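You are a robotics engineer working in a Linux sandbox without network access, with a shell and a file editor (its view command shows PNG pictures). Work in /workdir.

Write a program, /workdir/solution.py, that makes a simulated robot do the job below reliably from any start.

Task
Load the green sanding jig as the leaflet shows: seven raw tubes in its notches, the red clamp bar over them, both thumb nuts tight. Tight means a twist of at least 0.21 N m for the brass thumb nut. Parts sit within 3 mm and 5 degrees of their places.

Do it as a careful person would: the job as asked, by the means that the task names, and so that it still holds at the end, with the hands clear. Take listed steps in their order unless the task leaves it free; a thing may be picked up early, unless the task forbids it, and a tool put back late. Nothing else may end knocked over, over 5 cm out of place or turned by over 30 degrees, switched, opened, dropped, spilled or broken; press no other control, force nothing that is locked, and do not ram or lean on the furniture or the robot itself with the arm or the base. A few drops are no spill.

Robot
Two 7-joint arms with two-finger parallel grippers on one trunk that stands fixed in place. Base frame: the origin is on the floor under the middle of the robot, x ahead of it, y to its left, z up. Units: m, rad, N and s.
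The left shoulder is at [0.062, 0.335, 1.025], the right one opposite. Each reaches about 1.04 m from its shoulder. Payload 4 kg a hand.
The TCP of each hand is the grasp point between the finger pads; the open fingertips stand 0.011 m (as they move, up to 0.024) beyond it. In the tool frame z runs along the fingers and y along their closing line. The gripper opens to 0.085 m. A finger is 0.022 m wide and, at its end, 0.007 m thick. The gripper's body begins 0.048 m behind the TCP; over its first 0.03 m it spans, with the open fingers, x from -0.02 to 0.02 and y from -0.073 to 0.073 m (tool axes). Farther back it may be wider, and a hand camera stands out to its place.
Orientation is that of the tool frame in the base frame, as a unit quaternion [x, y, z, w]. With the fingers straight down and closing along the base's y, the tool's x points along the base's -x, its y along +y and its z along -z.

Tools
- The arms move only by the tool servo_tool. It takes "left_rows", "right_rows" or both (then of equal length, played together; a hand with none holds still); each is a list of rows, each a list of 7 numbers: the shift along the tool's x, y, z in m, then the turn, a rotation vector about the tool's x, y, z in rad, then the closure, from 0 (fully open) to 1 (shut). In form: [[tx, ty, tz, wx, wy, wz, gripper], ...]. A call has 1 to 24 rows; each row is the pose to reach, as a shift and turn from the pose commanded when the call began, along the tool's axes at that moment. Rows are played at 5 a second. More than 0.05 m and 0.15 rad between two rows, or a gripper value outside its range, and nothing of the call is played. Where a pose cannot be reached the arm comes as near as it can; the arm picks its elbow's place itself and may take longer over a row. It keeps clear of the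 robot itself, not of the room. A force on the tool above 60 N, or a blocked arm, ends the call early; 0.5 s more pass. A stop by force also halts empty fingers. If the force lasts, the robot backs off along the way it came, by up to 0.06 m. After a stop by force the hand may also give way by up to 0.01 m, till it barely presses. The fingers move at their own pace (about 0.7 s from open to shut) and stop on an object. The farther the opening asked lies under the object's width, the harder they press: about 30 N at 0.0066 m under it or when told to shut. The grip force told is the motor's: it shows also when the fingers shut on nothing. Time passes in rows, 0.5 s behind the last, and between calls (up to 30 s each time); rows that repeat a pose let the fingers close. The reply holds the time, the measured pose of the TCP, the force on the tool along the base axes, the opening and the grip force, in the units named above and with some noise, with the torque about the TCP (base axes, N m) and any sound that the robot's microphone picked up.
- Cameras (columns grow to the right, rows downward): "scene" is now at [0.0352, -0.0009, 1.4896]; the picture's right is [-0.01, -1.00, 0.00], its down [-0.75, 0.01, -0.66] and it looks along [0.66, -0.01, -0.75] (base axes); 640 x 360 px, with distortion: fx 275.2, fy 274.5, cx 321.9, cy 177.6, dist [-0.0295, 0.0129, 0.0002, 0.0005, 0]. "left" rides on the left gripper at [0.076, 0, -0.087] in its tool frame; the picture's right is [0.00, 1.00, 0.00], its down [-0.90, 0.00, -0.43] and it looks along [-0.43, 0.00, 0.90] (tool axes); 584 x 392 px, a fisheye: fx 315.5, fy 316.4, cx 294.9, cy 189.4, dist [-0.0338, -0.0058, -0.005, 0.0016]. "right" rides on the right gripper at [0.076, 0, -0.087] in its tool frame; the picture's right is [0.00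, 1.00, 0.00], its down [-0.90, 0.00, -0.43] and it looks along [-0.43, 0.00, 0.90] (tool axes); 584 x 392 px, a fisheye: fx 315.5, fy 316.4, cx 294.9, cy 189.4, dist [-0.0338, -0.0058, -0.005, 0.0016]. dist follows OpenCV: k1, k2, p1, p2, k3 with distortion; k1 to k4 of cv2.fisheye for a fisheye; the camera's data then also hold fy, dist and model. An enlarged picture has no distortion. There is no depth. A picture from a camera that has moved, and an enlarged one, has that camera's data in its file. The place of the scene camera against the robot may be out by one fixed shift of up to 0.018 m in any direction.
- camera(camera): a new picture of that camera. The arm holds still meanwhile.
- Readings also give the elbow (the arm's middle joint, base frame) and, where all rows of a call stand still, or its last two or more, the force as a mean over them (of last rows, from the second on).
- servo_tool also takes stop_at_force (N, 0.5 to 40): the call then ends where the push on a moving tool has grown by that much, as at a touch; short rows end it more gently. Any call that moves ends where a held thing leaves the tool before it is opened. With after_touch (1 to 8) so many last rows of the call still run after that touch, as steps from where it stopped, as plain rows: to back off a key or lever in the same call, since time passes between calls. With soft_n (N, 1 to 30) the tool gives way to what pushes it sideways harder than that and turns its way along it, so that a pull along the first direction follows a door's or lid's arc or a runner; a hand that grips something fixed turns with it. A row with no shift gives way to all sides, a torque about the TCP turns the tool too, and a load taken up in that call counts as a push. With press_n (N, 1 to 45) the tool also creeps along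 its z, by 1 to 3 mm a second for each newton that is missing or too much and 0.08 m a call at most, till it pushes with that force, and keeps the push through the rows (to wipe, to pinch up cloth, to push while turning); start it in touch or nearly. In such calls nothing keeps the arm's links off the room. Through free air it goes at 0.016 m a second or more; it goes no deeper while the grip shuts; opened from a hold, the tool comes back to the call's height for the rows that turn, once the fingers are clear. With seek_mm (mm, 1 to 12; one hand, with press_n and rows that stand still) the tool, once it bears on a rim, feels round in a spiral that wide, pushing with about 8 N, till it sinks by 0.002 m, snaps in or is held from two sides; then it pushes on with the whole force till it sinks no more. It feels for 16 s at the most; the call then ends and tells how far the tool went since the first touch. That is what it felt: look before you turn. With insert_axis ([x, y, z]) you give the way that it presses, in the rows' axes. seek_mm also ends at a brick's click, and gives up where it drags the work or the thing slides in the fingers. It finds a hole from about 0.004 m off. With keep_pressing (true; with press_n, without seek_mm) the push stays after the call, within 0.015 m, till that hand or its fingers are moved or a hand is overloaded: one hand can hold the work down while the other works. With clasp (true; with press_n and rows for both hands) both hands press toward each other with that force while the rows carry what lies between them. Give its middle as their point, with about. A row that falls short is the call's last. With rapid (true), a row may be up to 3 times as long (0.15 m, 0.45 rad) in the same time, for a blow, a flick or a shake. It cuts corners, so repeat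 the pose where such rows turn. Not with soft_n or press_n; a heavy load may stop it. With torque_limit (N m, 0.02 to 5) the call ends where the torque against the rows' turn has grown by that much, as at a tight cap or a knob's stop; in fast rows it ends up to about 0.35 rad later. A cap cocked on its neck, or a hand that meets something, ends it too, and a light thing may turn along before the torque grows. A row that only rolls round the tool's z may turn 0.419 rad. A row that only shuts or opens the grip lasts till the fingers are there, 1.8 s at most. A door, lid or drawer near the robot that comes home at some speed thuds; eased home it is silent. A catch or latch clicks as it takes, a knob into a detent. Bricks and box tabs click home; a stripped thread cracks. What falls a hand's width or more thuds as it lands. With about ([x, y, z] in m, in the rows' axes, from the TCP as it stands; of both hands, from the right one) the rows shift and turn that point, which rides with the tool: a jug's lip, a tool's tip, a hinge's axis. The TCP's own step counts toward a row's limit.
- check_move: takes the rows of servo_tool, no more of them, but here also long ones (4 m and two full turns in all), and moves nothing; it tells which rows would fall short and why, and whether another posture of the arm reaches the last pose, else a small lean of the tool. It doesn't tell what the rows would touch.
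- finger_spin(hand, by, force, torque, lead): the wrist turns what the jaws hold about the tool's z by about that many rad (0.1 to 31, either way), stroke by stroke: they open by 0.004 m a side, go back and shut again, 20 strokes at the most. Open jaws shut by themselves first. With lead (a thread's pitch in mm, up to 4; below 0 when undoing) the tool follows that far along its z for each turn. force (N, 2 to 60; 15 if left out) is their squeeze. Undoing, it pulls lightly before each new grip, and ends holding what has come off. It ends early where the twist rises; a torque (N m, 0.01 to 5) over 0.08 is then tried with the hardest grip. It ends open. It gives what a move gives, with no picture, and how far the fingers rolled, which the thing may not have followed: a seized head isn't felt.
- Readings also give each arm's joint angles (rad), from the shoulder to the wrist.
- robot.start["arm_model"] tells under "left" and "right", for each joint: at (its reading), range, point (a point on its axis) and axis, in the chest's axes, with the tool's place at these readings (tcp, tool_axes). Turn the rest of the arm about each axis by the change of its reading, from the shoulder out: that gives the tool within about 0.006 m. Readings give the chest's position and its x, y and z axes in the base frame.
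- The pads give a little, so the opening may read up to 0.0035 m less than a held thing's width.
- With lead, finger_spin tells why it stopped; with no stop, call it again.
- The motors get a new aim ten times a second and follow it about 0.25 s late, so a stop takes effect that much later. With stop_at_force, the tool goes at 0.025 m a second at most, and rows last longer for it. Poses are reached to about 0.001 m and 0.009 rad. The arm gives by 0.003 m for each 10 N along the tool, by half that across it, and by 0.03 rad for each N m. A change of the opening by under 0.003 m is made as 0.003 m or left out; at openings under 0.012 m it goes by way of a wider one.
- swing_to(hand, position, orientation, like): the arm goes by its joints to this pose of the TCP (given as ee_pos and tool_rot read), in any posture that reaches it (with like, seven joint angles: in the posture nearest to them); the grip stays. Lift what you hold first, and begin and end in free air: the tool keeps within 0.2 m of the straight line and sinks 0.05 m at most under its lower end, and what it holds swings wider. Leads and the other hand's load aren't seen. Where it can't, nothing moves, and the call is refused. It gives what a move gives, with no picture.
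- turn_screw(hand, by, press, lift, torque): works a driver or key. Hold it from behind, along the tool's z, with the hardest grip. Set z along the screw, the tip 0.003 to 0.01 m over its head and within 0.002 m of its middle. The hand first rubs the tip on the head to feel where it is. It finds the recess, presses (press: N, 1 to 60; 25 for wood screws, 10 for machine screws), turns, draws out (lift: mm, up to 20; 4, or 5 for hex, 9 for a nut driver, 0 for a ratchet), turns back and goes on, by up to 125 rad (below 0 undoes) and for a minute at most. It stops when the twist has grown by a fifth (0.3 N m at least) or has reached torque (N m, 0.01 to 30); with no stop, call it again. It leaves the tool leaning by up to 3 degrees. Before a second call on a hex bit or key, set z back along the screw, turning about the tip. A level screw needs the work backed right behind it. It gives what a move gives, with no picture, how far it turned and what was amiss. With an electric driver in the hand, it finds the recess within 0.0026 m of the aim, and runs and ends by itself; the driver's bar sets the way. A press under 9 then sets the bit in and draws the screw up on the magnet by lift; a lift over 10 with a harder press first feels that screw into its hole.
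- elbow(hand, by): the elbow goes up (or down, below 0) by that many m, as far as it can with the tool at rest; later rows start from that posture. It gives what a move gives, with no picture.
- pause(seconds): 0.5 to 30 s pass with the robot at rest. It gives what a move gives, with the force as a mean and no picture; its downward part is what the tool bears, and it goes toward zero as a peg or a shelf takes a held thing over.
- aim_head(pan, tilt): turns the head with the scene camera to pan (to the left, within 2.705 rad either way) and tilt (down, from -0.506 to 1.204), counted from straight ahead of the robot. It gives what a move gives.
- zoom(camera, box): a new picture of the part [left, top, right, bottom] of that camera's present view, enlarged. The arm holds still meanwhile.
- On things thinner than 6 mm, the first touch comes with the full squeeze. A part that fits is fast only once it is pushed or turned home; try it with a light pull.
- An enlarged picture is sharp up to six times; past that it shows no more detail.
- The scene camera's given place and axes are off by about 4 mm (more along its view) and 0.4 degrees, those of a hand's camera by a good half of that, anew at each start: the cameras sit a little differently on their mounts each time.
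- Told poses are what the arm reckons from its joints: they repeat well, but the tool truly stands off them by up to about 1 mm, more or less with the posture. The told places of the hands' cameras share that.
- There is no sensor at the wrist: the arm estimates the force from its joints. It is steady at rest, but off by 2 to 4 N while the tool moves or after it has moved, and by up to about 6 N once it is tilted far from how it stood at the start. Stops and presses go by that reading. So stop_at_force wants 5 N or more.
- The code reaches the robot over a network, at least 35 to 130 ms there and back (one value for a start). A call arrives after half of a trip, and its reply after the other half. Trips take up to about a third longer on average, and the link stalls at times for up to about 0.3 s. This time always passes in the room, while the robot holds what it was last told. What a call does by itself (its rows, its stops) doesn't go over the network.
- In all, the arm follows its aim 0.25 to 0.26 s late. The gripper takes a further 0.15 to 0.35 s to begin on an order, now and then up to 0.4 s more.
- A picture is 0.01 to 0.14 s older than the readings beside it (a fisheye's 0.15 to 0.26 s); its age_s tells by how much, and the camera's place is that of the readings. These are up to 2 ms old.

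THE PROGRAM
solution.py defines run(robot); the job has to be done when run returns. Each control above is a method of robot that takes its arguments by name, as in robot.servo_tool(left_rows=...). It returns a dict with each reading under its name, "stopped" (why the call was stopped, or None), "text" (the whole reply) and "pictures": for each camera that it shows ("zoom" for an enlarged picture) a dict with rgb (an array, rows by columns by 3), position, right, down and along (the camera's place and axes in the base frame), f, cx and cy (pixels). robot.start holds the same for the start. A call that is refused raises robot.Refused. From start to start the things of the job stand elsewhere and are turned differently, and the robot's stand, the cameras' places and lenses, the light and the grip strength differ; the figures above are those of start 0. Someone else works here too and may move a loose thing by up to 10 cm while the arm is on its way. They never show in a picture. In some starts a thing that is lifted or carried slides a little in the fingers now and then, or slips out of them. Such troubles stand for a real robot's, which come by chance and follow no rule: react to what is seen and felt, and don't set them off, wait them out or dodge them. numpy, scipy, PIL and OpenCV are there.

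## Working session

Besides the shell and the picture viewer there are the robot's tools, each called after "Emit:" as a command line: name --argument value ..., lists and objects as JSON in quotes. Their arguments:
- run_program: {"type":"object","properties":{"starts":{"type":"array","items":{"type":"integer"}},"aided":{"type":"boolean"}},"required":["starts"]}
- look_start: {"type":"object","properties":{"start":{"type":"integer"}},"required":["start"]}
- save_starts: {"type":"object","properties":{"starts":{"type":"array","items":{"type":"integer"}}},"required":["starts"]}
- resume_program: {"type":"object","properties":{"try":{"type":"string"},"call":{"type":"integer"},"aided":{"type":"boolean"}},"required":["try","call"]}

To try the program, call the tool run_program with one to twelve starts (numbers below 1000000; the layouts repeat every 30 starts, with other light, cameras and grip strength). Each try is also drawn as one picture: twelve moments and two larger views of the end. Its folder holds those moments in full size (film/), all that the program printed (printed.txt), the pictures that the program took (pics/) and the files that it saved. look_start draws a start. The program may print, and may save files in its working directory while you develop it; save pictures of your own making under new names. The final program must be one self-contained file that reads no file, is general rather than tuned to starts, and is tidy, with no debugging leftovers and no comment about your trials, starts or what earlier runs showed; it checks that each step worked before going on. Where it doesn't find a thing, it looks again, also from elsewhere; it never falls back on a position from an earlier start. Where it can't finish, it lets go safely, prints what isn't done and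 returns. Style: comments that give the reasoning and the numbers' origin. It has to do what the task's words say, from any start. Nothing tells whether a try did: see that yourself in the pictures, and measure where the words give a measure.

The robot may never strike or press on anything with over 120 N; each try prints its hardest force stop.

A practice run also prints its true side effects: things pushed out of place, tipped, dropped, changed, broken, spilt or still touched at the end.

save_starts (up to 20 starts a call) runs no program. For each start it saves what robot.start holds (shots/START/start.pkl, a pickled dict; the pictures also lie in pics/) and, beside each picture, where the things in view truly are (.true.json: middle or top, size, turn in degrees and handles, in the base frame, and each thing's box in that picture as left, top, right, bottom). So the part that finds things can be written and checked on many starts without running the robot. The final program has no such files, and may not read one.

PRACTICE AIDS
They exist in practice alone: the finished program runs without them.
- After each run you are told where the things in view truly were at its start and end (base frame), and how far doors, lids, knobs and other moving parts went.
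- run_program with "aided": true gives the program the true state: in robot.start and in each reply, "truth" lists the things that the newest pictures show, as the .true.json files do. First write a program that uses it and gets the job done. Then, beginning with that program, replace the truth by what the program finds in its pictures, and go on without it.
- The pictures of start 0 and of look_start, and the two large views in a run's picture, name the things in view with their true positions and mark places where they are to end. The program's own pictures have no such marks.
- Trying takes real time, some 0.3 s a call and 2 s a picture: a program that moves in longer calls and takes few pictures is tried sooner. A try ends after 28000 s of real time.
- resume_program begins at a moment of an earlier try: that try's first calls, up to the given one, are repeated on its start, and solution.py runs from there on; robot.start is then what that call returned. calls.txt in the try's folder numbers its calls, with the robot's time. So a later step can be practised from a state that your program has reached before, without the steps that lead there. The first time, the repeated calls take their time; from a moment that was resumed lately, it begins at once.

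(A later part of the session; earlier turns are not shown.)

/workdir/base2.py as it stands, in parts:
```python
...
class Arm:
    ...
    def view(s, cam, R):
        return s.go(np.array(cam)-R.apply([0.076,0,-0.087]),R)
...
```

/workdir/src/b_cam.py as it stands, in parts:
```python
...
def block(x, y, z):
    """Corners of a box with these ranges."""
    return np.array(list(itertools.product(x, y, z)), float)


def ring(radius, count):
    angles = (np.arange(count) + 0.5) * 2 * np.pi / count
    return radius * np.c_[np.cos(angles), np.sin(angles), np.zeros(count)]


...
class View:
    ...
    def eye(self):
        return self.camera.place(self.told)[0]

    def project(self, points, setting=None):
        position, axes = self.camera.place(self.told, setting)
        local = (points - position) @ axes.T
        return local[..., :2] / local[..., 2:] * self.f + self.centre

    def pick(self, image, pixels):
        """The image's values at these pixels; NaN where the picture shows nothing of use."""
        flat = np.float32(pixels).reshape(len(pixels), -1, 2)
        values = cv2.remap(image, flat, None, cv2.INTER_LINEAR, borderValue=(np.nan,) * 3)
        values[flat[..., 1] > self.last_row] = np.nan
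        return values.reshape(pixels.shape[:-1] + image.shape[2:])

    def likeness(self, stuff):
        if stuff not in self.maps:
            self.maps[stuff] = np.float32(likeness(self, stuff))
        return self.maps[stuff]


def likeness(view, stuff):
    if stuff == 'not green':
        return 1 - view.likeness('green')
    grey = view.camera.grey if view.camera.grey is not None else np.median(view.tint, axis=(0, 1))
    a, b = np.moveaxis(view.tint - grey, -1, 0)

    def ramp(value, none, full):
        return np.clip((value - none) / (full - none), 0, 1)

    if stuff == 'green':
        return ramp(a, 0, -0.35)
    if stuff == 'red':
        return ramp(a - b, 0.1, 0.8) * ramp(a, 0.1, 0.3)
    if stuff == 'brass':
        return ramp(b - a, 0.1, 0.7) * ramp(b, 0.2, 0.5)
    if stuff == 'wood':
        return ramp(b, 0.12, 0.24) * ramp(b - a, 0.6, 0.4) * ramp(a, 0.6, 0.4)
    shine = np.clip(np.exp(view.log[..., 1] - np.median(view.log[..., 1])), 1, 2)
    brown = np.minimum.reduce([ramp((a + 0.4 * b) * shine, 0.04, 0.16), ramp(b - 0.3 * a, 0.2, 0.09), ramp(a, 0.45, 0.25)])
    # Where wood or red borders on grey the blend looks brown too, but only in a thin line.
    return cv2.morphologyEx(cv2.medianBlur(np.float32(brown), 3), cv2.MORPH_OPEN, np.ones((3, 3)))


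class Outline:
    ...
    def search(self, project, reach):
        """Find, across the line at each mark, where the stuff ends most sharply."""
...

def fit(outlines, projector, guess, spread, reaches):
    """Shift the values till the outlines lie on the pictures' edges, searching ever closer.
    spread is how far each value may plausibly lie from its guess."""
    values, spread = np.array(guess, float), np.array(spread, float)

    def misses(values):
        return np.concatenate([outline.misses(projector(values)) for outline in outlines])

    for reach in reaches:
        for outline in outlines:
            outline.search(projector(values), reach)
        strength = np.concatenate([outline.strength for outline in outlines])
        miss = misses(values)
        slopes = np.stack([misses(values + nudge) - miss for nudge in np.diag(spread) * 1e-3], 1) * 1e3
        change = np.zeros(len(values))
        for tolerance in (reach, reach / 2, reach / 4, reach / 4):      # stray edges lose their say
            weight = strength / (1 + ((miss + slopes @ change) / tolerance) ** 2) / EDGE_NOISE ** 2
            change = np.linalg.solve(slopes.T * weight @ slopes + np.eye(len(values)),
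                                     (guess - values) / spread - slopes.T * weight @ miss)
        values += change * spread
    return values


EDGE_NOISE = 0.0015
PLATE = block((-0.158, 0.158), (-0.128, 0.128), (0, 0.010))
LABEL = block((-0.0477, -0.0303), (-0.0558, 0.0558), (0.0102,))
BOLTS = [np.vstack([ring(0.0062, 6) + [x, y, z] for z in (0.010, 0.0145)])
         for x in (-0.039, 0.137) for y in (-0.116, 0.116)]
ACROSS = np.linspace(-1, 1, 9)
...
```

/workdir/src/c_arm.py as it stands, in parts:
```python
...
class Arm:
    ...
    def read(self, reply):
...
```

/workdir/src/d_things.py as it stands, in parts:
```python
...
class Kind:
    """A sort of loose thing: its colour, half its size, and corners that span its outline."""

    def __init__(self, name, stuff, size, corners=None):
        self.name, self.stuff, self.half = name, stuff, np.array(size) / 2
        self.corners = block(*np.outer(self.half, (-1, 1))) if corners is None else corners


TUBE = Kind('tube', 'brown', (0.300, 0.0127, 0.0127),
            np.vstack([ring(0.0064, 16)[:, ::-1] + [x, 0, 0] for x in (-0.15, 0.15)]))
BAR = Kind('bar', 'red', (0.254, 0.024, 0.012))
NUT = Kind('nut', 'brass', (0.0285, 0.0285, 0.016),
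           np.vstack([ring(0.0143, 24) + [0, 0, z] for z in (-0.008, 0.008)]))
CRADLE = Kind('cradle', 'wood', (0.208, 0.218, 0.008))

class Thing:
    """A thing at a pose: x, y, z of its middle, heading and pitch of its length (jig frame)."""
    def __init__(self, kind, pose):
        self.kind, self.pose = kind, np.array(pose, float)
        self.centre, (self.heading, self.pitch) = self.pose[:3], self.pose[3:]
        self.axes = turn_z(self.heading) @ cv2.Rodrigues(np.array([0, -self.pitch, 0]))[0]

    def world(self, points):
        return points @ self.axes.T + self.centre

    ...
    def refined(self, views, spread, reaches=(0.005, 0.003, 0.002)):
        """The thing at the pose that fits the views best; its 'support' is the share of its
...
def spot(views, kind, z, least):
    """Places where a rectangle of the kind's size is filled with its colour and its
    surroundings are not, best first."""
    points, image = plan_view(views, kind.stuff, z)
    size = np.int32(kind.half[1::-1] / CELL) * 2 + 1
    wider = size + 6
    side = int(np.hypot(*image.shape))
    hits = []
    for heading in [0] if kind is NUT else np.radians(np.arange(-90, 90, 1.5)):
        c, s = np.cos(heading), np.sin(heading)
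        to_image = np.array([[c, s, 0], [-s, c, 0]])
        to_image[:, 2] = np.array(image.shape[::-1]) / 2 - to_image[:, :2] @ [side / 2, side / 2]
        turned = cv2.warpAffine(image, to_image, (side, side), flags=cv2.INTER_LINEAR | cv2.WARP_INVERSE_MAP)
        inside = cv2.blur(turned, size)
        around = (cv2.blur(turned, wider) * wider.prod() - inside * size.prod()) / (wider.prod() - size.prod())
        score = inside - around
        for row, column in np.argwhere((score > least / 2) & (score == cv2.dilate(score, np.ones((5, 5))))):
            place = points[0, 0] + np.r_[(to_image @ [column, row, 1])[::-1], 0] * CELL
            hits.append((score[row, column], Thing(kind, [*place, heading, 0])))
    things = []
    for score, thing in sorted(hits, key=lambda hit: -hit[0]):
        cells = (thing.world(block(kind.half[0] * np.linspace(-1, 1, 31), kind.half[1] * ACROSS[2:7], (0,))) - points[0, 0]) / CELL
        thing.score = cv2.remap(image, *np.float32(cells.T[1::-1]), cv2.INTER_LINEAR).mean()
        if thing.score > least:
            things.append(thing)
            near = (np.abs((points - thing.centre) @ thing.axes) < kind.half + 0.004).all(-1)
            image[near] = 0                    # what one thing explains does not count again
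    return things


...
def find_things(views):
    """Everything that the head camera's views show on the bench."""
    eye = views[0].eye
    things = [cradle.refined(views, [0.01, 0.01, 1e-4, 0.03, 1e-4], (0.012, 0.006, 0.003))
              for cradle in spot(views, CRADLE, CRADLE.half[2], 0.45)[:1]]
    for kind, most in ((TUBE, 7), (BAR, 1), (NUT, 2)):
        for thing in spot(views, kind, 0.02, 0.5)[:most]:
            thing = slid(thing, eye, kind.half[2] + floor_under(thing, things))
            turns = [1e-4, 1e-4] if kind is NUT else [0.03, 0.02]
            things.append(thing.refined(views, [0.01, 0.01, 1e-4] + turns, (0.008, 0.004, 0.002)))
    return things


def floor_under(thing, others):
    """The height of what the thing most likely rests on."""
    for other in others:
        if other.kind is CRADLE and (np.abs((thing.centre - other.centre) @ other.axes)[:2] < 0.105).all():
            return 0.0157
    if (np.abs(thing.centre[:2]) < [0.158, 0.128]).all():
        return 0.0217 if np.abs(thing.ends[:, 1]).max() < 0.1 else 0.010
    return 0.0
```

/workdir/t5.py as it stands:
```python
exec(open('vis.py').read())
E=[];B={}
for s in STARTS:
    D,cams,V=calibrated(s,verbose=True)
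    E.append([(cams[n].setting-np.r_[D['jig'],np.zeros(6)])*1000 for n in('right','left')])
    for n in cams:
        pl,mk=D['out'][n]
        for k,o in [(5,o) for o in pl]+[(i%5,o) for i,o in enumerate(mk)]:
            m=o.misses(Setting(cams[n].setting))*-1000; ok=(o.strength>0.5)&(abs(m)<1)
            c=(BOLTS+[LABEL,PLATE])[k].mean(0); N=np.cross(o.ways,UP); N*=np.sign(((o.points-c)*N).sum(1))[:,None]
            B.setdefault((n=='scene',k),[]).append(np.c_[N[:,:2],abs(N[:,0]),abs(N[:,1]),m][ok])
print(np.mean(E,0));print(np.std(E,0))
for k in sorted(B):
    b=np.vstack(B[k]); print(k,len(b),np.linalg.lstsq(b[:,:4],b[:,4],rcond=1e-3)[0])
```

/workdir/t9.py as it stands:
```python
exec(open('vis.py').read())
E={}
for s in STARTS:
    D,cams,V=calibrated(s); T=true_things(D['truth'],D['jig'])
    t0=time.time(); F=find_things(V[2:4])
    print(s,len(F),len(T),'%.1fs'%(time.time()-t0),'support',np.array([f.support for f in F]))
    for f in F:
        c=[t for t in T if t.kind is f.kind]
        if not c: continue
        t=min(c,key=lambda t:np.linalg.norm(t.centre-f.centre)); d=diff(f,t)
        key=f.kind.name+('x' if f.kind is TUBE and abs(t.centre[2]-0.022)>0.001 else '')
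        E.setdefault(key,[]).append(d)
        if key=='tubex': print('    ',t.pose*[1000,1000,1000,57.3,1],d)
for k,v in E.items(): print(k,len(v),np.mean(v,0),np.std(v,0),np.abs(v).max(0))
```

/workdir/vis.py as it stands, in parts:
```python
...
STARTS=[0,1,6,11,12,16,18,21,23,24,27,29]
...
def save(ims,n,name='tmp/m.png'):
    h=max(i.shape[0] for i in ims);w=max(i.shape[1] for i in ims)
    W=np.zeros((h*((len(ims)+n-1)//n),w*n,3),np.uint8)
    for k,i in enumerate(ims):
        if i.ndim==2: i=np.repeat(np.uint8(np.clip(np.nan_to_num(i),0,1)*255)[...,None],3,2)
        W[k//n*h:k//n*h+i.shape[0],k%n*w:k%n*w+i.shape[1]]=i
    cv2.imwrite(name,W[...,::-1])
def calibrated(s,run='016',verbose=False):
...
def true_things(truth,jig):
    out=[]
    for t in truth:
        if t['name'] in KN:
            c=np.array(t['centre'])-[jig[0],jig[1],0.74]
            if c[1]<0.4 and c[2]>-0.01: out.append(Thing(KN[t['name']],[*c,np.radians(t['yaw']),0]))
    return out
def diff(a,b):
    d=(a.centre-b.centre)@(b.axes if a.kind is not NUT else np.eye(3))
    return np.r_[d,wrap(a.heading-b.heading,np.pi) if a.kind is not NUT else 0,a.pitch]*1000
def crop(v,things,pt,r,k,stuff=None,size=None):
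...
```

View /workdir/tmp/m.png

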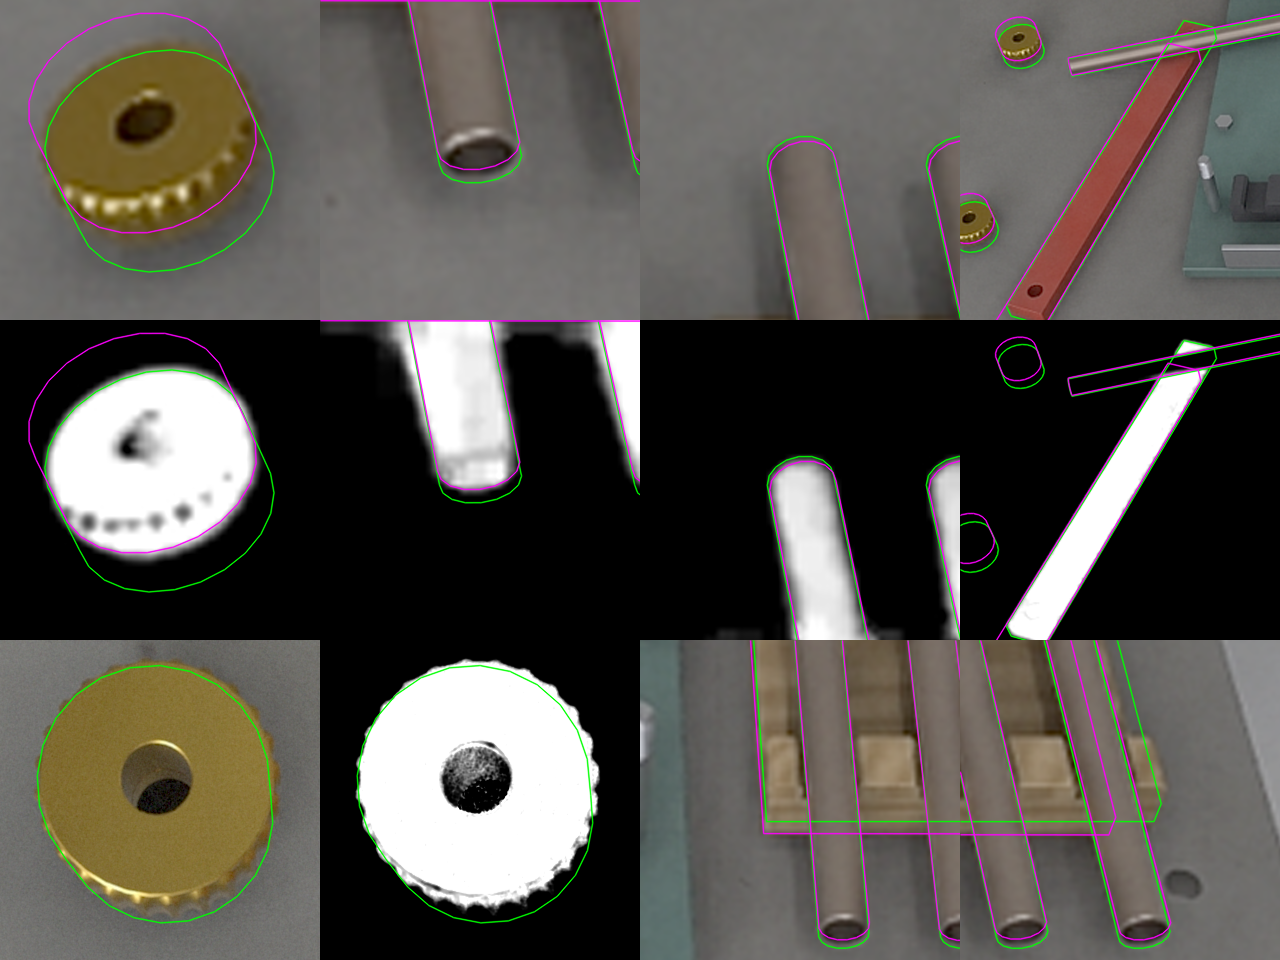

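```bash
cd /workdir && python3 - <<'E'
s=open('src/d_things.py').read()
s=s.replace("np.vstack([ring(0.0064, 16)[:, ::-1] + [x, 0, 0] for x in (-0.15, 0.15)]))","np.vstack([np.maximum(ring(0.0064, 16)[:, ::-1] + [x, 0, 0], [x, -1, -0.004]) for x in (-0.1497, 0.1497)]))")
s=s.replace("np.vstack([ring(0.0143, 24) + [0, 0, z] for z in (-0.008, 0.008)]))","np.vstack([ring(0.0147, 24) + [0, 0, z] for z in (0.001, 0.008)]))")
s=s.replace("for heading in [0] if kind is NUT else np.radians(np.arange(-90, 90, 1.5)):","for heading in np.radians(np.arange(-kind.turns, kind.turns + 1, 1.5)):")
s=s.replace("def __init__(self, name, stuff, size, corners=None):\n        self.name, self.stuff, self.half = name, stuff, np.array(size) / 2","def __init__(self, name, stuff, size, turns, corners=None):\n        self.name, self.stuff, self.half, self.turns = name, stuff, np.array(size) / 2, turns")
s=s.replace("(0.300, 0.0127, 0.0127),","(0.300, 0.0127, 0.0127), 90,").replace("(0.254, 0.024, 0.012))","(0.254, 0.024, 0.012), 90)").replace("(0.0285, 0.0285, 0.016),","(0.0285, 0.0285, 0.016), 0,").replace("(0.208, 0.218, 0.008))","(0.208, 0.218, 0.008), 45)")
s=s.replace("""    for kind, most in ((TUBE, 7), (BAR, 1), (NUT, 2)):
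        for thing in spot(views, kind, 0.02, 0.5)[:most]:""","""    for kind, most in ((TUBE, 7), (BAR, 1), (NUT, 2)):
        for thing in spot(views, kind, 0.02 if kind is TUBE else 0.008, 0.5)[:most]:""")
open('src/d_things.py','w').write(s)
E
python3 t9.py | tail -22; cat > t8.py <<'E'
exec(open('vis.py').read())
ims=[]
for s in (6,24,23):
    D,cams,V=calibrated(s); T=true_things(D['truth'],D['jig']); F=find_things(V[2:4])
    c=[t for t in T if t.kind is CRADLE][0]; c=Thing(CRADLE,[*c.centre[:2],0.004,c.heading,0])
    G=[(c,(0,255,0))]
    ims+=[crop(V[2],G,c.world(np.array([-0.09,0.1,0])),30,7)]
save(ims,3)
E
python3 t8.py
```

```text
16 11 11 1.7s support [0.54 0.97 0.98 0.96 0.99 0.97 0.95 0.88 0.99 0.96 0.96]
     [  78. -385.    6.    4.    0.] [-14.33   7.88  16.05 -19.44 -31.14]
18 11 11 1.4s support [0.45 0.73 0.91 0.8  0.74 0.81 0.69 0.57 0.94 0.96 0.96]
     [-35.  70.  17. -46.   0.] [  0.23   2.59  -0.65  19.89 -13.04]
21 11 11 1.6s support [0.45 0.63 0.86 0.82 0.76 0.73 0.42 0.74 0.96 0.96 0.96]
     [30.    3.   16.   79.01  0.  ] [ 0.36  1.31  0.35 11.45  0.61]
     [-68.    27.    17.    85.01   0.  ] [ 7.09 -1.31 -0.65 -4.31 -3.5 ]
23 11 11 1.5s support [0.42 0.92 0.93 0.92 0.92 0.78 0.4  0.57 0.95 0.96 0.96]
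     [-50.    91.    17.   120.01   0.  ] [  0.42  -2.38  -0.65   9.33 -19.08]
     [ 85.     5.    16.   -91.01   0.  ] [ 0.33  1.51  0.35 15.72 -2.91]
24 11 11 1.5s support [0.43 0.91 0.71 0.74 0.74 0.68 0.66 0.71 0.99 0.96 0.96]
     [  -3. -149.    6.    2.    0.] [ 0.51 -0.44  0.35 -0.45 -5.57]
27 11 11 1.6s support [0.51 0.98 0.86 0.9  0.85 0.97 0.89 0.63 0.99 0.98 0.98]
     [  53. -387.    6.   -1.    0.] [ 0.05  0.54  0.35 -5.22 -0.05]
29 11 10 1.6s support [0.68 0.99 0.98 0.96 0.96 0.61 0.74 0.84 0.94 0.96 0.96]
     [ -58.     54.     19.   -102.01    0.  ] [ -3.11   1.46  -2.65 -25.2   -1.28]
     [ -38. -147.    6.    1.    0.] [ 0.1  -0.42  0.35 -5.92 -5.51]
cradle 11 [10.62 -2.38 -7.   -0.03  0.  ] [7.35 7.11 0.   6.06 0.  ] [17.99 24.83  7.01 10.32  0.  ]
tube 69 [ 0.82 -0.48 -0.18 -0.89 -6.12] [1.62 0.64 1.88 5.65 4.39] [13.18  2.51 15.65 12.6  19.05]
bar 12 [-1.06  0.52 -0.    0.7  -0.52] [6.78 0.49 0.   5.05 2.84] [23.42  1.27  0.    7.95  5.06]
nut 24 [-0.59 -0.21 -0.    0.   -0.  ] [0.64 0.42 0.   0.   0.  ] [2.26 1.13 0.   0.   0.  ]
tubex 15 [-0.69  1.2   0.33 -1.31 -6.64] [ 4.17  2.36  4.35 12.23  9.  ] [14.33  7.88 16.05 25.2  31.14]
```

View /workdir/tmp/m.png

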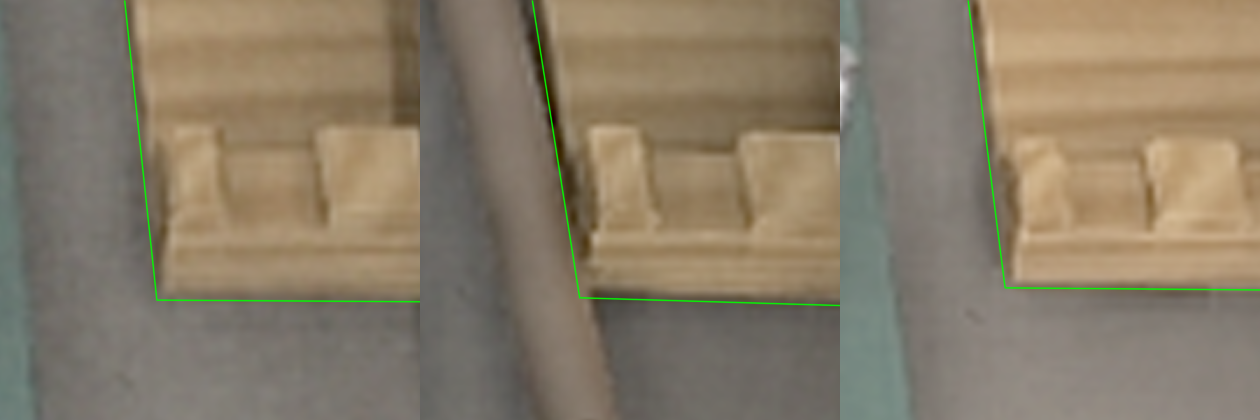

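```bash
cd /workdir && python3 - <<'E'
s=open('src/d_things.py').read()
s=s.replace("(0.208, 0.218, 0.008), 45)","(0.208, 0.218, 0.022), 45,\n              np.vstack([block((-0.104, 0.104), (-y, y), z) for y, z in ((0.109, (-0.011, -0.003)), (0.095, (0.011,)))]))")
s=s.replace("[:2] < 0.105).all()","[:2] < 0.098).all()")
open('src/d_things.py','w').write(s)
E
python3 t9.py | tail -5; cat > t10.py <<'E'
exec(open('vis.py').read())
E={}
for s in STARTS:
    D,cams,V=calibrated(s); T=true_things(D['truth'],D['jig'])
    F=find_things(V[2:4])
    for v in V:
        if v.thing is None: continue
        t=true_things([v.thing],D['jig'])[0]
        f=min([f for f in F if f.kind is t.kind],key=lambda f:np.linalg.norm(t.centre-f.centre))
        turns=[1e-4,1e-4] if t.kind is NUT else [0.03,0.04]
        g=f.refined(V[2:4]+[v],[0.01,0.01,0.01]+turns,(0.012,0.008,0.005,0.003))
        h=g.refined([v],[0.003,0.003,0.001]+[x/5 for x in turns],(0.004,0.002))
        w=(h.centre-t.centre)*1000
        key=f.kind.name+('x' if f.kind is TUBE and abs(t.centre[2]-0.022)>0.001 else '')
        E.setdefault(key,[]).append(np.r_[w,diff(h,t)[3:],h.support])
        if key=='tubex' or abs(w).max()>2.5: print(s,key,t.pose*[1000,1000,1000,57.3,1],diff(g,t),diff(h,t),'%.2f'%h.support,h.seen)
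for k,v in E.items(): print(k,len(v),np.mean(v,0),np.std(v,0),np.abs(v).max(0),np.min(v,0)[-1])
E
python3 t10.py
```

```text
cradle 11 [ 0.87  5.83  0.   -1.45  0.  ] [ 0.57 12.    0.    7.9   0.  ] [ 1.68 24.9   0.   16.83  0.  ]
tube 69 [ 2.14 -1.11 -1.77 -0.04 -4.07] [4.14 2.21 5.03 6.27 7.8 ] [14.34  9.21 15.65 16.1  21.22]
bar 12 [-1.06  0.52 -0.    0.7  -0.52] [6.78 0.49 0.   5.05 2.84] [23.42  1.27  0.    7.95  5.06]
nut 24 [-0.59 -0.21 -0.    0.   -0.  ] [0.64 0.42 0.   0.   0.  ] [2.26 1.13 0.   0.   0.  ]
tubex 15 [-0.69  1.2   0.33 -1.31 -6.64] [ 4.17  2.36  4.35 12.23  9.  ] [14.33  7.88 16.05 25.2  31.14]
0 tube [ -23. -197.   22.   -2.    0.] [ 2.68 -0.65 -1.19 -4.46  2.41] [ 3.03 -0.23 -1.22 -4.18  2.39] 0.80 39
0 bar [ 20. 179.   6.   2.   0.] [-2.92 -0.61  4.25  6.39  2.37] [-1.33 -1.2   4.23  6.77  2.52] 0.97 32
0 nut [-151.    250.      8.    -80.01    0.  ] [ 3.08  0.8  -5.75  0.   -0.  ] [ 3.3   0.83 -5.49  0.   -0.  ] 0.96 26
0 nut [ -27.    279.      8.   -104.01    0.  ] [ 2.1   0.4  -4.71  0.   -0.  ] [ 2.23  0.27 -4.49  0.   -0.  ] 0.96 26
1 tubex [-75.    72.    18.   -96.01   0.  ] [-0.33  0.96 -2.36  0.38 14.34] [-0.57  0.95 -2.43  0.57 14.  ] 0.97 39
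1 bar [ -25.    167.      6.   -179.01    0.  ] [ 3.61  0.96  5.53  1.15 -7.42] [ 1.4   1.2   5.58  1.24 -6.87] 0.97 32
6 tubex [ -51.     42.     19.   -103.01    0.  ] [-1.01  2.18 -3.09  0.65 22.34] [-1.11  2.15 -3.15  0.72 22.08] 0.97 39
6 tubex [  27.   -384.      6.    178.01    0.  ] [ 0.7  -1.16  1.17  4.17 -5.64] [ 0.33 -1.17  1.15  4.88 -5.84] 0.95 39
11 tubex [ 48.    86.    18.   -74.01   0.  ] [ -0.37   3.54  -2.89  11.31 -18.73] [ -1.19   3.43  -2.93  10.25 -19.78] 0.77 48
11 tube [   0. -165.   22.    0.    0.] [ 4.53 -0.66 -5.13  1.07 -4.41] [ 4.59 -0.54 -5.19  0.54 -4.67] 0.93 41
11 tube [   0. -196.   22.    0.    0.] [ 3.86 -0.6  -4.35  0.82 -5.2 ] [ 3.97 -0.38 -4.39  0.56 -5.35] 0.90 41
11 tube [   0. -351.   22.    0.    0.] [ 2.75 -1.52 -2.57  2.76 -2.6 ] [ 2.82 -1.42 -2.62  4.04 -2.88] 0.97 39
11 bar [-67. 184.   6. -17.   0.] [-27.67   0.13   1.2    1.84   3.96] [-27.69   0.12   1.25   1.85   4.15] 0.78 26
12 tubex [  4.  52.  19. -60.   0.] [  2.26  10.3  -10.16  -4.53 -13.32] [  2.7    9.9  -10.19  -4.08 -12.56] 0.58 30
12 tube [ -65. -209.   22.    2.    0.] [ 4.28 -0.59 -4.4   3.66 -6.69] [ 4.27 -0.43 -4.45  3.84 -6.89] 0.86 41
12 tube [ -64. -240.   22.    2.    0.] [ 4.51 -0.56 -4.9   3.95 -4.59] [ 4.66 -0.21 -4.93  3.9  -4.61] 0.90 41
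12 tube [ -59. -364.   22.    2.    0.] [ 2.35 -0.65 -2.56  7.39  5.75] [ 2.53 -0.51 -2.61  8.74  5.48] 0.97 39
12 bar [ 22. 183.   6.   0.   0.] [-1.08 -0.96  4.22  3.89 -0.39] [-0.77 -1.06  4.19  3.45 -0.51] 0.97 32
16 tubex [  78. -385.    6.    4.    0.] [ 0.25  0.76  0.69 -7.2  -9.15] [ 0.86  0.76  0.64 -6.68 -9.42] 0.97 37
16 bar [-56. 213.   6.  -3.   0.] [-0.42  0.06  2.67 -2.88 -3.95] [ 0.2   0.01  2.73 -3.51 -3.54] 0.97 32
18 tubex [-35.  70.  17. -46.   0.] [  1.94   3.68  -4.81   7.27 -15.38] [  2.26   3.33  -4.9    6.9  -15.99] 0.98 40
18 tube [ -49.   -175.     22.   -177.01    0.  ] [-2.85 -0.   -1.11 -3.57 -4.17] [-3.57 -0.44 -1.15 -4.12 -4.25] 0.85 39
18 nut [   8.    227.      8.   -115.01    0.  ] [ 1.81  0.68 -3.36  0.   -0.  ] [ 1.9   0.54 -3.29  0.   -0.  ] 0.96 26
18 nut [-77.   224.     8.   122.01   0.  ] [ 2.1   0.74 -3.29  0.   -0.  ] [ 2.18  0.48 -3.11  0.   -0.  ] 0.96 26
21 tubex [-68.    27.    17.    85.01   0.  ] [-0.   -1.63 -1.64  2.4   8.33] [ 0.73 -1.6  -1.68  2.27  8.28] 0.97 39
21 tubex [30.    3.   16.   79.01  0.  ] [ 1.01 -0.99 -1.08  8.86 -0.31] [ 2.11 -1.14 -1.1   8.81 -0.2 ] 0.97 39
21 tube [   0. -351.   22.    0.    0.] [ -0.84   0.84   3.44  -3.58 -12.92] [ -0.65   0.84   3.43  -1.78 -12.99] 0.82 39
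21 bar [-10. 180.   6.  -2.   0.] [-1.31  0.04  2.37 -1.04 -5.77] [-0.09 -0.15  2.54 -0.77 -4.84] 0.97 34
21 nut [  14.    241.      8.   -117.01    0.  ] [ 1.56  0.71 -2.78  0.   -0.  ] [ 1.61  0.5  -2.71  0.   -0.  ] 0.96 26
23 tubex [-50.    91.    17.   120.01   0.  ] [  0.03  -1.44  -1.31  -0.3  -30.  ] [ -1.42  -1.19  -1.34  -0.48 -29.93] 0.95 38
23 tubex [ 85.     5.    16.   -91.01   0.  ] [  0.32   3.34  -1.5   24.9  -18.69] [ -0.1    3.31  -1.58  24.48 -18.48] 0.76 44
23 tube [ -13. -353.   22.   -1.    0.] [-1.18 -0.13  2.76  0.86  4.6 ] [-1.09 -0.01  2.69  1.63  4.15] 0.93 39
24 tubex [  -3. -149.    6.    2.    0.] [ 3.14 -1.5  -2.87  0.44 -1.53] [ 3.18 -1.37 -2.81 -1.62 -1.17] 0.70 39
24 tube [ -17. -211.   22.   -2.    0.] [ 2.92 -1.17 -2.76 -2.23 -1.52] [ 3.11 -1.15 -2.77 -0.59 -1.5 ] 0.65 39
24 tube [ -18. -242.   22.   -2.    0.] [ 2.45 -1.51 -2.58  1.98 -0.19] [ 2.79 -1.46 -2.58  3.12 -0.04] 0.68 39
24 tube [ -23. -366.   22.   -2.    0.] [ 2.8  -0.58 -2.77 -3.    1.05] [ 3.04 -0.6  -2.78 -1.25  1.  ] 0.90 39
27 tube [   0. -165.   22.    0.    0.] [ 3.3  -0.49 -2.99  0.97 -0.06] [ 3.51 -0.26 -3.02  0.81 -0.18] 0.95 39
27 tube [   0. -196.   22.    0.    0.] [ 3.85 -0.73 -3.68  0.96  0.8 ] [ 3.96 -0.32 -3.7   1.01  0.8 ] 0.85 39
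27 tube [   0. -227.   22.    0.    0.] [ 2.8  -0.54 -2.09  0.58  0.4 ] [ 2.93 -0.13 -2.11  0.27  0.46] 0.78 39
27 tubex [  53. -387.    6.   -1.    0.] [ 1.47  0.14 -0.59 -1.02  7.15] [ 1.91  0.23 -0.62 -1.06  6.94] 0.97 39
27 nut [-111.    193.      8.    -84.01    0.  ] [ 2.01  0.27 -3.    0.   -0.  ] [ 2.13  0.03 -2.94  0.   -0.  ] 0.96 26
29 tubex [ -58.     54.     19.   -102.01    0.  ] [ -1.57  -0.59   2.01 -18.25 -10.18] [ -1.31  -0.58   1.97 -16.   -10.41] 0.85 39
29 tubex [ -38. -147.    6.    1.    0.] [ 4.21 -0.24 -4.85 -4.52  0.7 ] [ 4.15 -0.15 -4.88 -5.49  0.37] 0.64 41
29 tube [ -17. -201.   22.    1.    0.] [ 3.57 -0.23 -3.18  0.71  1.21] [ 3.61 -0.09 -3.23  1.06  0.93] 0.82 39
29 tube [ -14. -356.   22.    1.    0.] [ 2.4  -0.72 -1.66  2.8   4.02] [ 2.59 -0.44 -1.72  3.61  3.74] 0.95 39
29 bar [-10. 180.   6.  -2.   0.] [-0.85 -0.32  2.58  0.31 -1.33] [-0.65 -0.38  2.63 -0.28 -1.1 ] 0.97 32
tube 33 [ 2.14 -0.22 -1.12  2.68 -2.24  0.84] [1.52 0.57 2.24 5.44 4.21 0.11] [ 4.67  1.56  5.19 15.22 12.99  0.97] 0.6
bar 12 [-2.05  0.37  2.02 -0.48 -2.02  0.95] [7.43 2.46 2.16 4.29 3.12 0.05] [26.45  8.21  5.58  7.21  6.87  0.97] 0.7777777777777778
nut 24 [ 1.13  0.09 -1.88  0.   -0.    0.96] [0.92 0.6  1.25 0.   0.   0.01] [3.3  1.77 5.49 0.   0.   0.96] 0.9259259259259259
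tubex 15 [ 2.53  0.7  -2.26  1.56 -4.81  0.87] [ 2.38  0.99  2.85  8.85 13.49  0.14] [ 9.92  2.61 10.19 24.48 29.93  0.98] 0.5806451612903226
```

```bash
cd /workdir && python3 - <<'E'
s=open('src/b_cam.py').read()
s=s.replace("""        return ramp(b, 0.12, 0.24) * ramp(b - a, 0.6, 0.4) * ramp(a, 0.6, 0.4)""","""        return np.maximum(ramp(b, 0.12, 0.24) * ramp(b - a, 0.6, 0.4) * ramp(a, 0.6, 0.4), view.likeness('brown') / 2)""")
old=s[s.index("def fit("):s.index("EDGE_NOISE = ")]
s=s.replace(old,'''def fit(outlines, projector, guess, spread, reaches):
    """Shift the values till the outlines lie on the pictures' edges, searching ever closer.
    spread is how far each value may plausibly lie from its guess."""
    values, spread = np.array(guess, float), np.array(spread, float)
    # Blur and thresholds make a whole outline look a little too fat or thin. Each outline
    # gets an unknown for that, or it would be mistaken for distance.
    swell = np.repeat(np.eye(len(outlines)), [len(outline.points) for outline in outlines], axis=0) * EDGE_BIAS

    def misses(values):
        return np.concatenate([outline.misses(projector(values)) for outline in outlines])

    for reach in reaches:
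        for outline in outlines:
            outline.search(projector(values), reach)
        strength = np.concatenate([outline.strength for outline in outlines])
        miss = misses(values)
        slopes = np.c_[np.stack([misses(values + nudge) - miss for nudge in np.diag(spread) * 1e-3], 1) * 1e3, swell]
        pull = np.r_[(guess - values) / spread, np.zeros(len(outlines))]
        change = np.zeros_like(pull)
        for tolerance in (reach, reach / 2, reach / 4, reach / 4):      # stray edges lose their say
            weight = strength / (1 + ((miss + slopes @ change) / tolerance) ** 2) / EDGE_NOISE ** 2
            change = np.linalg.solve(slopes.T * weight @ slopes + np.eye(len(pull)), pull - slopes.T * weight @ miss)
        values += change[:len(values)] * spread
    return values


EDGE_BIAS = 0.002
''')
open('src/b_cam.py','w').write(s)
E
python3 t9.py | tail -5; python3 t10.py | tail -22;  python3 t5.py | tail -16
```

```text
cradle 11 [-1.43  0.2  -0.    1.    0.  ] [9.91 0.29 0.   5.37 0.  ] [31.92  0.8   0.    8.91  0.  ]
tube 69 [ 0.66 -0.52 -0.18  1.21 -1.62] [1.68 0.78 1.88 5.02 4.4 ] [13.45  5.43 15.65 13.09 11.55]
bar 12 [-0.98  0.38  0.   -0.31  1.41] [6.58 0.53 0.   5.06 3.2 ] [22.67  1.15  0.    8.08  8.31]
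nut 24 [-0.51 -0.33 -0.    0.    0.  ] [0.61 0.37 0.   0.   0.  ] [1.85 0.91 0.   0.   0.  ]
tubex 15 [-0.03  0.85 -0.72 -3.91  2.11] [1.39 1.87 1.18 8.85 7.21] [ 3.58  3.58  2.65 22.01 16.02]
21 tubex [-68.    27.    17.    85.01   0.  ] [ 0.77 -1.35 -0.81  1.3   8.45] [ 0.67 -1.36 -0.83  1.77  8.4 ] 0.97 39
21 tubex [30.    3.   16.   79.01  0.  ] [ 1.82 -0.87 -0.23  8.44  0.04] [ 2.09 -0.87 -0.22  7.83  0.31] 0.97 39
21 bar [-10. 180.   6.  -2.   0.] [-1.49 -0.08  2.67 -0.89 -0.12] [-0.76 -0.24  2.7  -0.62  0.18] 0.97 34
21 nut [-114.    271.      8.    -78.01    0.  ] [ 0.66  0.51 -2.59  0.    0.  ] [ 0.77  0.25 -2.59  0.    0.  ] 0.96 26
23 tubex [-50.    91.    17.   120.01   0.  ] [  0.83  -0.78   1.5   -4.73 -10.1 ] [ 0.36 -0.7   1.51 -3.6  -9.79] 0.85 38
23 tubex [ 85.     5.    16.   -91.01   0.  ] [-0.13  1.54  0.4   9.7  -4.08] [-0.69  1.68  0.43  9.95 -4.44] 0.96 44
24 tubex [  -3. -149.    6.    2.    0.] [ 2.95 -1.54 -2.48 -0.2  -3.72] [ 2.61 -1.41 -2.5  -1.94 -3.97] 0.70 39
24 nut [ 43. 294.   8.  67.   0.] [ 2.13  1.35 -3.16  0.    0.  ] [ 2.22  1.82 -3.14  0.    0.  ] 0.96 26
24 nut [148. 242.   8.  -2.   0.] [ 1.23  0.12 -2.87  0.    0.  ] [ 1.26  0.05 -2.86  0.    0.  ] 0.96 26
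27 tube [   0. -165.   22.    0.    0.] [ 3.09 -0.42 -3.27  1.06  2.36] [ 3.62  0.07 -3.25 -0.45  2.76] 0.97 39
27 tube [   0. -196.   22.    0.    0.] [ 3.73 -0.82 -4.02  1.54  4.46] [ 4.43 -0.46 -3.99  1.4   4.91] 0.85 39
27 tube [   0. -227.   22.    0.    0.] [ 3.07 -0.76 -3.03  1.94  5.79] [ 3.53 -0.39 -3.01  1.77  6.16] 0.78 39
27 tubex [  53. -387.    6.   -1.    0.] [ 2.48 -0.06 -2.77 -0.36  6.01] [ 2.82  0.   -2.75 -0.13  6.08] 0.87 39
29 tubex [ -58.     54.     19.   -102.01    0.  ] [-1.17  0.83  0.65 -3.64 17.86] [-0.24  0.83  0.59 -2.76 17.51] 0.97 39
29 tubex [ -38. -147.    6.    1.    0.] [ 3.24  0.09 -3.48 -3.86  9.41] [ 3.76  0.73 -3.46 -5.89  9.53] 0.80 40
29 tube [ -17. -201.   22.    1.    0.] [ 3.78 -0.34 -3.11  1.01  4.59] [ 4.14 -0.07 -3.1   0.87  4.93] 0.88 41
29 tube [ -14. -356.   22.    1.    0.] [ 2.76 -0.97 -2.22  3.87  7.47] [ 2.88 -0.94 -2.22  5.31  7.6 ] 0.97 39
29 bar [-10. 180.   6.  -2.   0.] [-0.97 -0.42  2.96 -0.41  1.74] [-1.01 -0.41  2.95 -0.63  1.69] 0.97 32
tube 33 [ 2.2  -0.24 -0.97  3.1   3.9   0.86] [1.39 0.67 1.98 5.44 3.94 0.12] [ 4.53  1.72  4.52 16.39 10.89  0.97] 0.6
bar 12 [-2.28  0.25  2.01 -0.61 -0.18  0.95] [7.33 2.46 1.89 4.5  4.   0.05] [26.37  8.22  5.39  7.56 11.95  0.97] 0.7777777777777778
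nut 24 [ 1.06 -0.11 -1.72  0.    0.    0.96] [0.96 0.68 1.56 0.   0.   0.01] [3.27 1.82 5.76 0.   0.   0.96] 0.9259259259259259
tubex 15 [ 1.76  0.56 -0.92 -0.6   3.81  0.85] [1.32 0.8  1.71 6.78 9.48 0.2 ] [ 4.92  2.14  3.46 18.83 27.46  0.97] 0.16129032258064516
[[-1.22 -0.26 -0.36  0.11  1.05 -1.61 -1.79 -0.55  0.19]
 [-1.07  0.41  0.14  0.92  1.19  0.5  -1.08  1.73 -0.24]]
[[0.54 0.85 1.93 1.09 1.51 2.41 2.33 1.57 2.37]
 [0.54 0.66 1.29 1.3  1.79 2.43 2.04 1.02 2.43]]
(False, 0) 798 [ 0.17 -0.31  0.18 -0.19]
(False, 1) 665 [ 0.09  0.17  0.11 -0.13]
(False, 2) 574 [-0.34 -0.1  -0.28  0.04]
(False, 3) 596 [-0.34  0.01 -0.07  0.11]
(False, 4) 4477 [ 0.03 -0.01  0.11  0.09]
(False, 5) 3463 [ 0.   -0.01  0.   -0.32]
(True, 0) 336 [ 0.54  0.01 -0.84 -0.03]
(True, 1) 284 [ 0.14 -0.04 -0.32 -0.21]
(True, 2) 284 [-0.04  0.   -0.69 -0.43]
(True, 3) 426 [-0.07  0.06 -0.49 -0.24]
(True, 4) 1846 [-0.04  0.03  0.26 -0.01]
(True, 5) 1842 [ 0.   -0.02  0.   -0.08]
```

```bash
cd /workdir && ls runs/011_start2 runs/011_start2/pics | head -30; tail -20 runs/011_start2/printed.txt | cut -c1-400; grep -rl "clamp bar" runs/01[01]* runs/008* | head
```

```text
runs/011_start2:
calls.txt
film
film.png
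pics
printed.txt
solution.py

runs/011_start2/pics:
188_zoom.json
188_zoom.png
right_moment: [0.21, -0.47, 0.07]
right_finger_gap: 0.0421
right_grasp_force: 0.1
right_joint angles: [0.077, 0.148, 0.091, 1.984, -0.019, 0.81, 0.023]
right_elbow: [0.1229, -0.331, 1.441]
left joints allow a turn about the tool's z of: [0.0, -6.109]
chest position: [-0.0, 0.0, 1.0247]
chest axes: [[1.0, 0.0, 0.0], [0.0, 1.0, 0.0], [0.0, 0.0, 1.0]]
head pan, tilt: [0.002, 0.848]
[ 0.054  0.604 -0.337  1.478  0.216  1.093 -0.433] 638.9
[ 0.192  0.824 -0.283  1.421  0.255  0.935 -0.539]
left {'by': 6, 'torque': 0.05} 654.6 the twist at the wrist rose to the torque asked for 0.0 2 [0.576  0.1406 0.817 ] -0.517 [0.15, -0.1, 0.08] 
       [('red c', [0.575, 0.029, 0.781], -90.0, 1, [0.774, 0.789]), ('brass', [0.575, -0.085, 0.794], -70.0, 0, [0.786, 0.802]), ('brass', [0.575, 0.141, 0.797], 66.0, 0, [0.789, 0.805])]
left {'by': 31, 'torque': 0.05} 666.5 the twist at the wrist rose to the torque asked for 0.0 2 [0.576  0.1406 0.8171] -0.508 [-0.13, -0.15, 0.08] 
       [('red c', [0.575, 0.029, 0.781], -90.0, 1, [0.774, 0.789]), ('brass', [0.575, -0.085, 0.794], -70.0, 0, [0.786, 0.802]), ('brass', [0.575, 0.141, 0.797], 64.0, 0, [0.789, 0.805])]
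left {'by': 31, 'torque': 0.3} 731.8 the twist at the wrist rose to the torque asked for 7.802 8 [0.5766 0.1414 0.8161] -0.675 [0.29, -0.05, 0.17] 
       [('red c', [0.576, 0.029, 0.781], -90.0, 0, [0.774, 0.787]), ('brass', [0.575, -0.085, 0.794], -70.0, 0, [0.786, 0.802]), ('brass', [0.575, 0.141, 0.795], -56.0, 0, [0.787, 0.803])]
left {'by': 31, 'torque': 0.3} 744.8 the twist at the wrist rose to the torque asked for 0.017 2 [0.5767 0.1412 0.8161] -0.487 [-0.18, -0.27, 0.03] 
       [('red c', [0.576, 0.029, 0.781], -90.0, 0, [0.774, 0.787]), ('brass', [0.575, -0.085, 0.794], -70.0, 0, [0.786, 0.802]), ('brass', [0.575, 0.141, 0.795], -69.0, 0, [0.787, 0.803])]
       [('red c', [0.576, 0.029, 0.781], -90.0, 0, [0.774, 0.787]), ('brass', [0.575, -0.085, 0.794], -70.0, 0, [0.786, 0.802]), ('brass', [0.575, 0.141, 0.795], -69.0, 0, [0.787, 0.803])]
runs/008_start2/solution.py
```

```bash
cd /workdir && grep -n "raw" runs/008_start2/printed.txt | tail -3 | cut -c1-900; python3 - <<'E'
s=open('/workdir/src/b_cam.py').read()
s=s.replace("LABEL = block((-0.0477, -0.0303)","LABEL = block((-0.0487, -0.0313)").replace("for x in (-0.039, 0.137)","for x in (-0.040, 0.136)")
open('/workdir/src/b_cam.py','w').write(s)
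E
cat > t8.py <<'E'
exec(open('vis.py').read())
ims=[]
D,cams,V=calibrated(0)
def boxthing(x,y,z): 
    k=Kind('b','brown',(1,1,1),0,block(x,y,z)); return Thing(k,np.zeros(5))
G=[(boxthing((sx*0.098,sx*0.122),(y-0.0067,y+0.0067),(0.032,)),(0,255,0)) for sx in(-1,1) for y in (-0.084,0,0.084)]
G+=[(boxthing((sx*0.151,sx*0.158),(-0.1,0.1),(0.032,)),(255,0,255)) for sx in(-1,1)]
G+=[(Thing(Kind('s','',(1,1,1),0,ring(0.0031,16)+[-0.11,y,0.063]),np.zeros(5)),(255,255,0)) for y in(-0.113,0.113)]
vs=[v for v in V if v.tag=='cal' and v.camera.name=='right']
ims=[crop(vs[3],G,[-0.125,-0.085,0.03],80,2.6),crop(vs[4],G,[-0.125,0.085,0.03],80,2.6),crop(vs[1],G,[0.125,0,0.03],80,2.6),crop(vs[0],G,[-0.125,-0.085,0.03],80,2.6),crop(vs[2],G,[-0.125,0,0.03],80,2.6),crop(vs[4],G,[0.125,0.085,0.03],80,2.6)]
save(ims,3)
E
python3 t8.py
```

```text
(no output)
```

View /workdir/tmp/m.png

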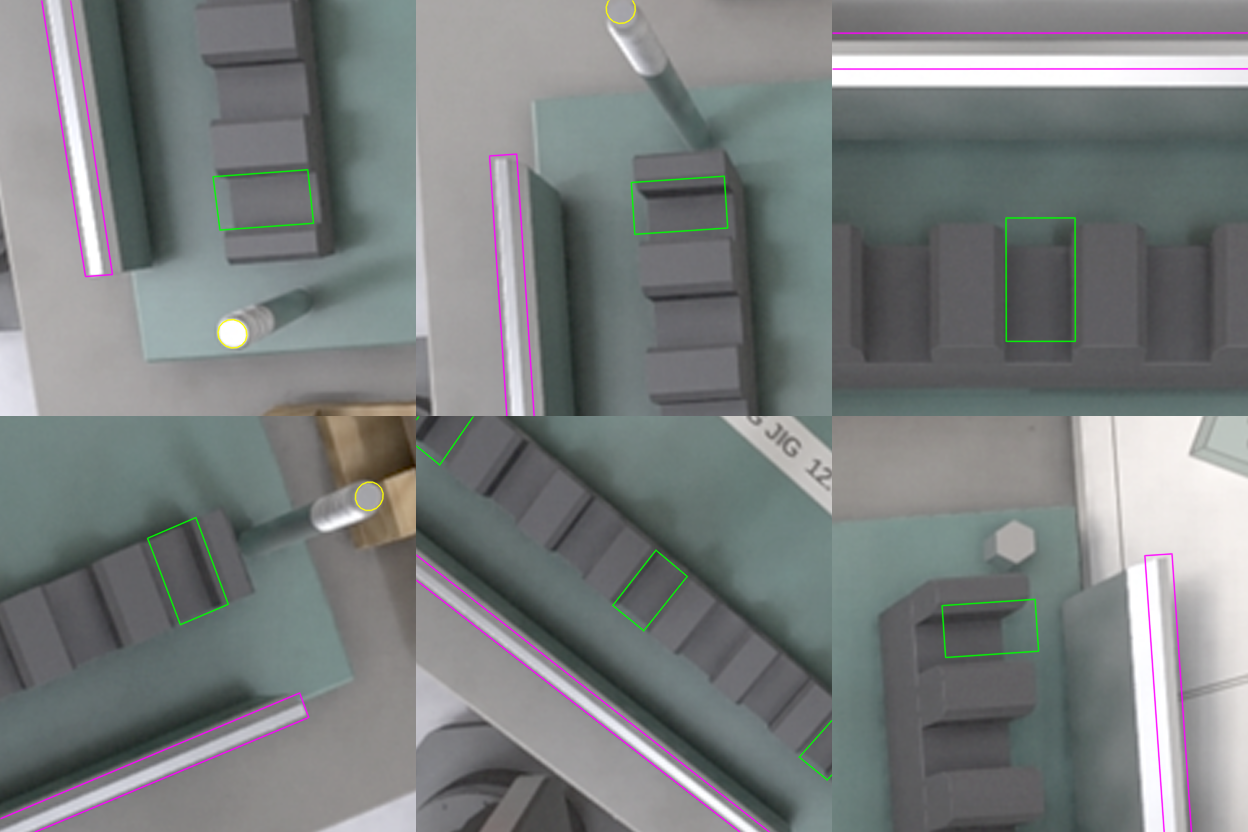

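```bash
cd /workdir && cat > t8.py <<'E'
exec(open('vis.py').read())
# profiles across the stops: for each view, brightness along x at a trial height; edges that line up across views are at that height
import itertools
def line(x,z): return np.c_[np.full(15,x),np.linspace(-0.08,0.08,15),np.full(15,z)]
xs=np.arange(0.140,0.166,0.00025); zs=np.arange(0.006,0.037,0.00025)
ims=[]
for sx in(-1,1):
    acc=np.zeros((len(zs),len(xs)));n=0
    for s in (0,16,27,11):
        D,cams,V=calibrated(s)
        for v in V:
            if v.tag!='cal': continue
            P=np.stack(np.meshgrid(zs,xs,np.linspace(-0.08,0.08,9),indexing='ij'),-1)[...,[1,2,0]]*[sx,1,1]
            g=v.log[...,1]; e=np.hypot(cv2.Sobel(g,-1,1,0),cv2.Sobel(g,-1,0,1))
            a=v.pick(np.sqrt(e),v.project(P.reshape(len(zs),-1,3))).reshape(P.shape[:3])
            if np.isfinite(a).mean()<0.5: continue
            acc+=np.nan_to_num(np.nanmean(a,2)); n+=1
    acc/=n
    pk=np.argwhere((acc==cv2.dilate(acc,np.ones((7,7))))&(acc>np.percentile(acc,70)))
    print(sx,n,[(round(xs[j]*1000,1),round(zs[i]*1000,1),round(acc[i,j],2)) for i,j in pk])
    ims.append(cv2.resize(((acc-acc.min())/np.ptp(acc))[::-1],None,fx=4,fy=4))
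save(ims,2)
E
python3 t8.py 2>&1 | grep -v Warn | sed 's/np.float64//g'
```

```text
-1 24 [((146.8), (6.0), (0.99)), ((163.3), (6.0), (1.28)), ((152.0), (8.8), (1.2)), ((151.5), (9.8), (1.2)), ((165.8), (11.5), (1.12)), ((147.3), (12.5), (1.02)), ((145.3), (16.8), (1.03)), ((156.3), (17.3), (1.26)), ((161.0), (19.5), (1.1)), ((160.3), (21.0), (1.1)), ((151.0), (26.8), (1.55)), ((142.0), (28.0), (1.09)), ((154.5), (30.0), (1.35)), ((158.0), (30.0), (1.35)), ((140.8), (30.5), (1.08))]
1 25 [((153.8), (6.0), (0.62)), ((163.8), (6.2), (0.74)), ((161.8), (9.5), (0.74)), ((161.0), (10.8), (0.74)), ((147.5), (12.3), (0.63)), ((151.3), (12.5), (0.64)), ((165.8), (13.3), (1.23)), ((142.5), (21.3), (0.62)), ((161.0), (25.5), (1.14)), ((150.8), (27.3), (1.61)), ((157.0), (31.5), (1.14)), ((154.0), (31.8), (1.17)), ((165.5), (32.8), (0.65)), ((151.0), (36.8), (1.11)), ((153.8), (36.8), (0.77))]
```

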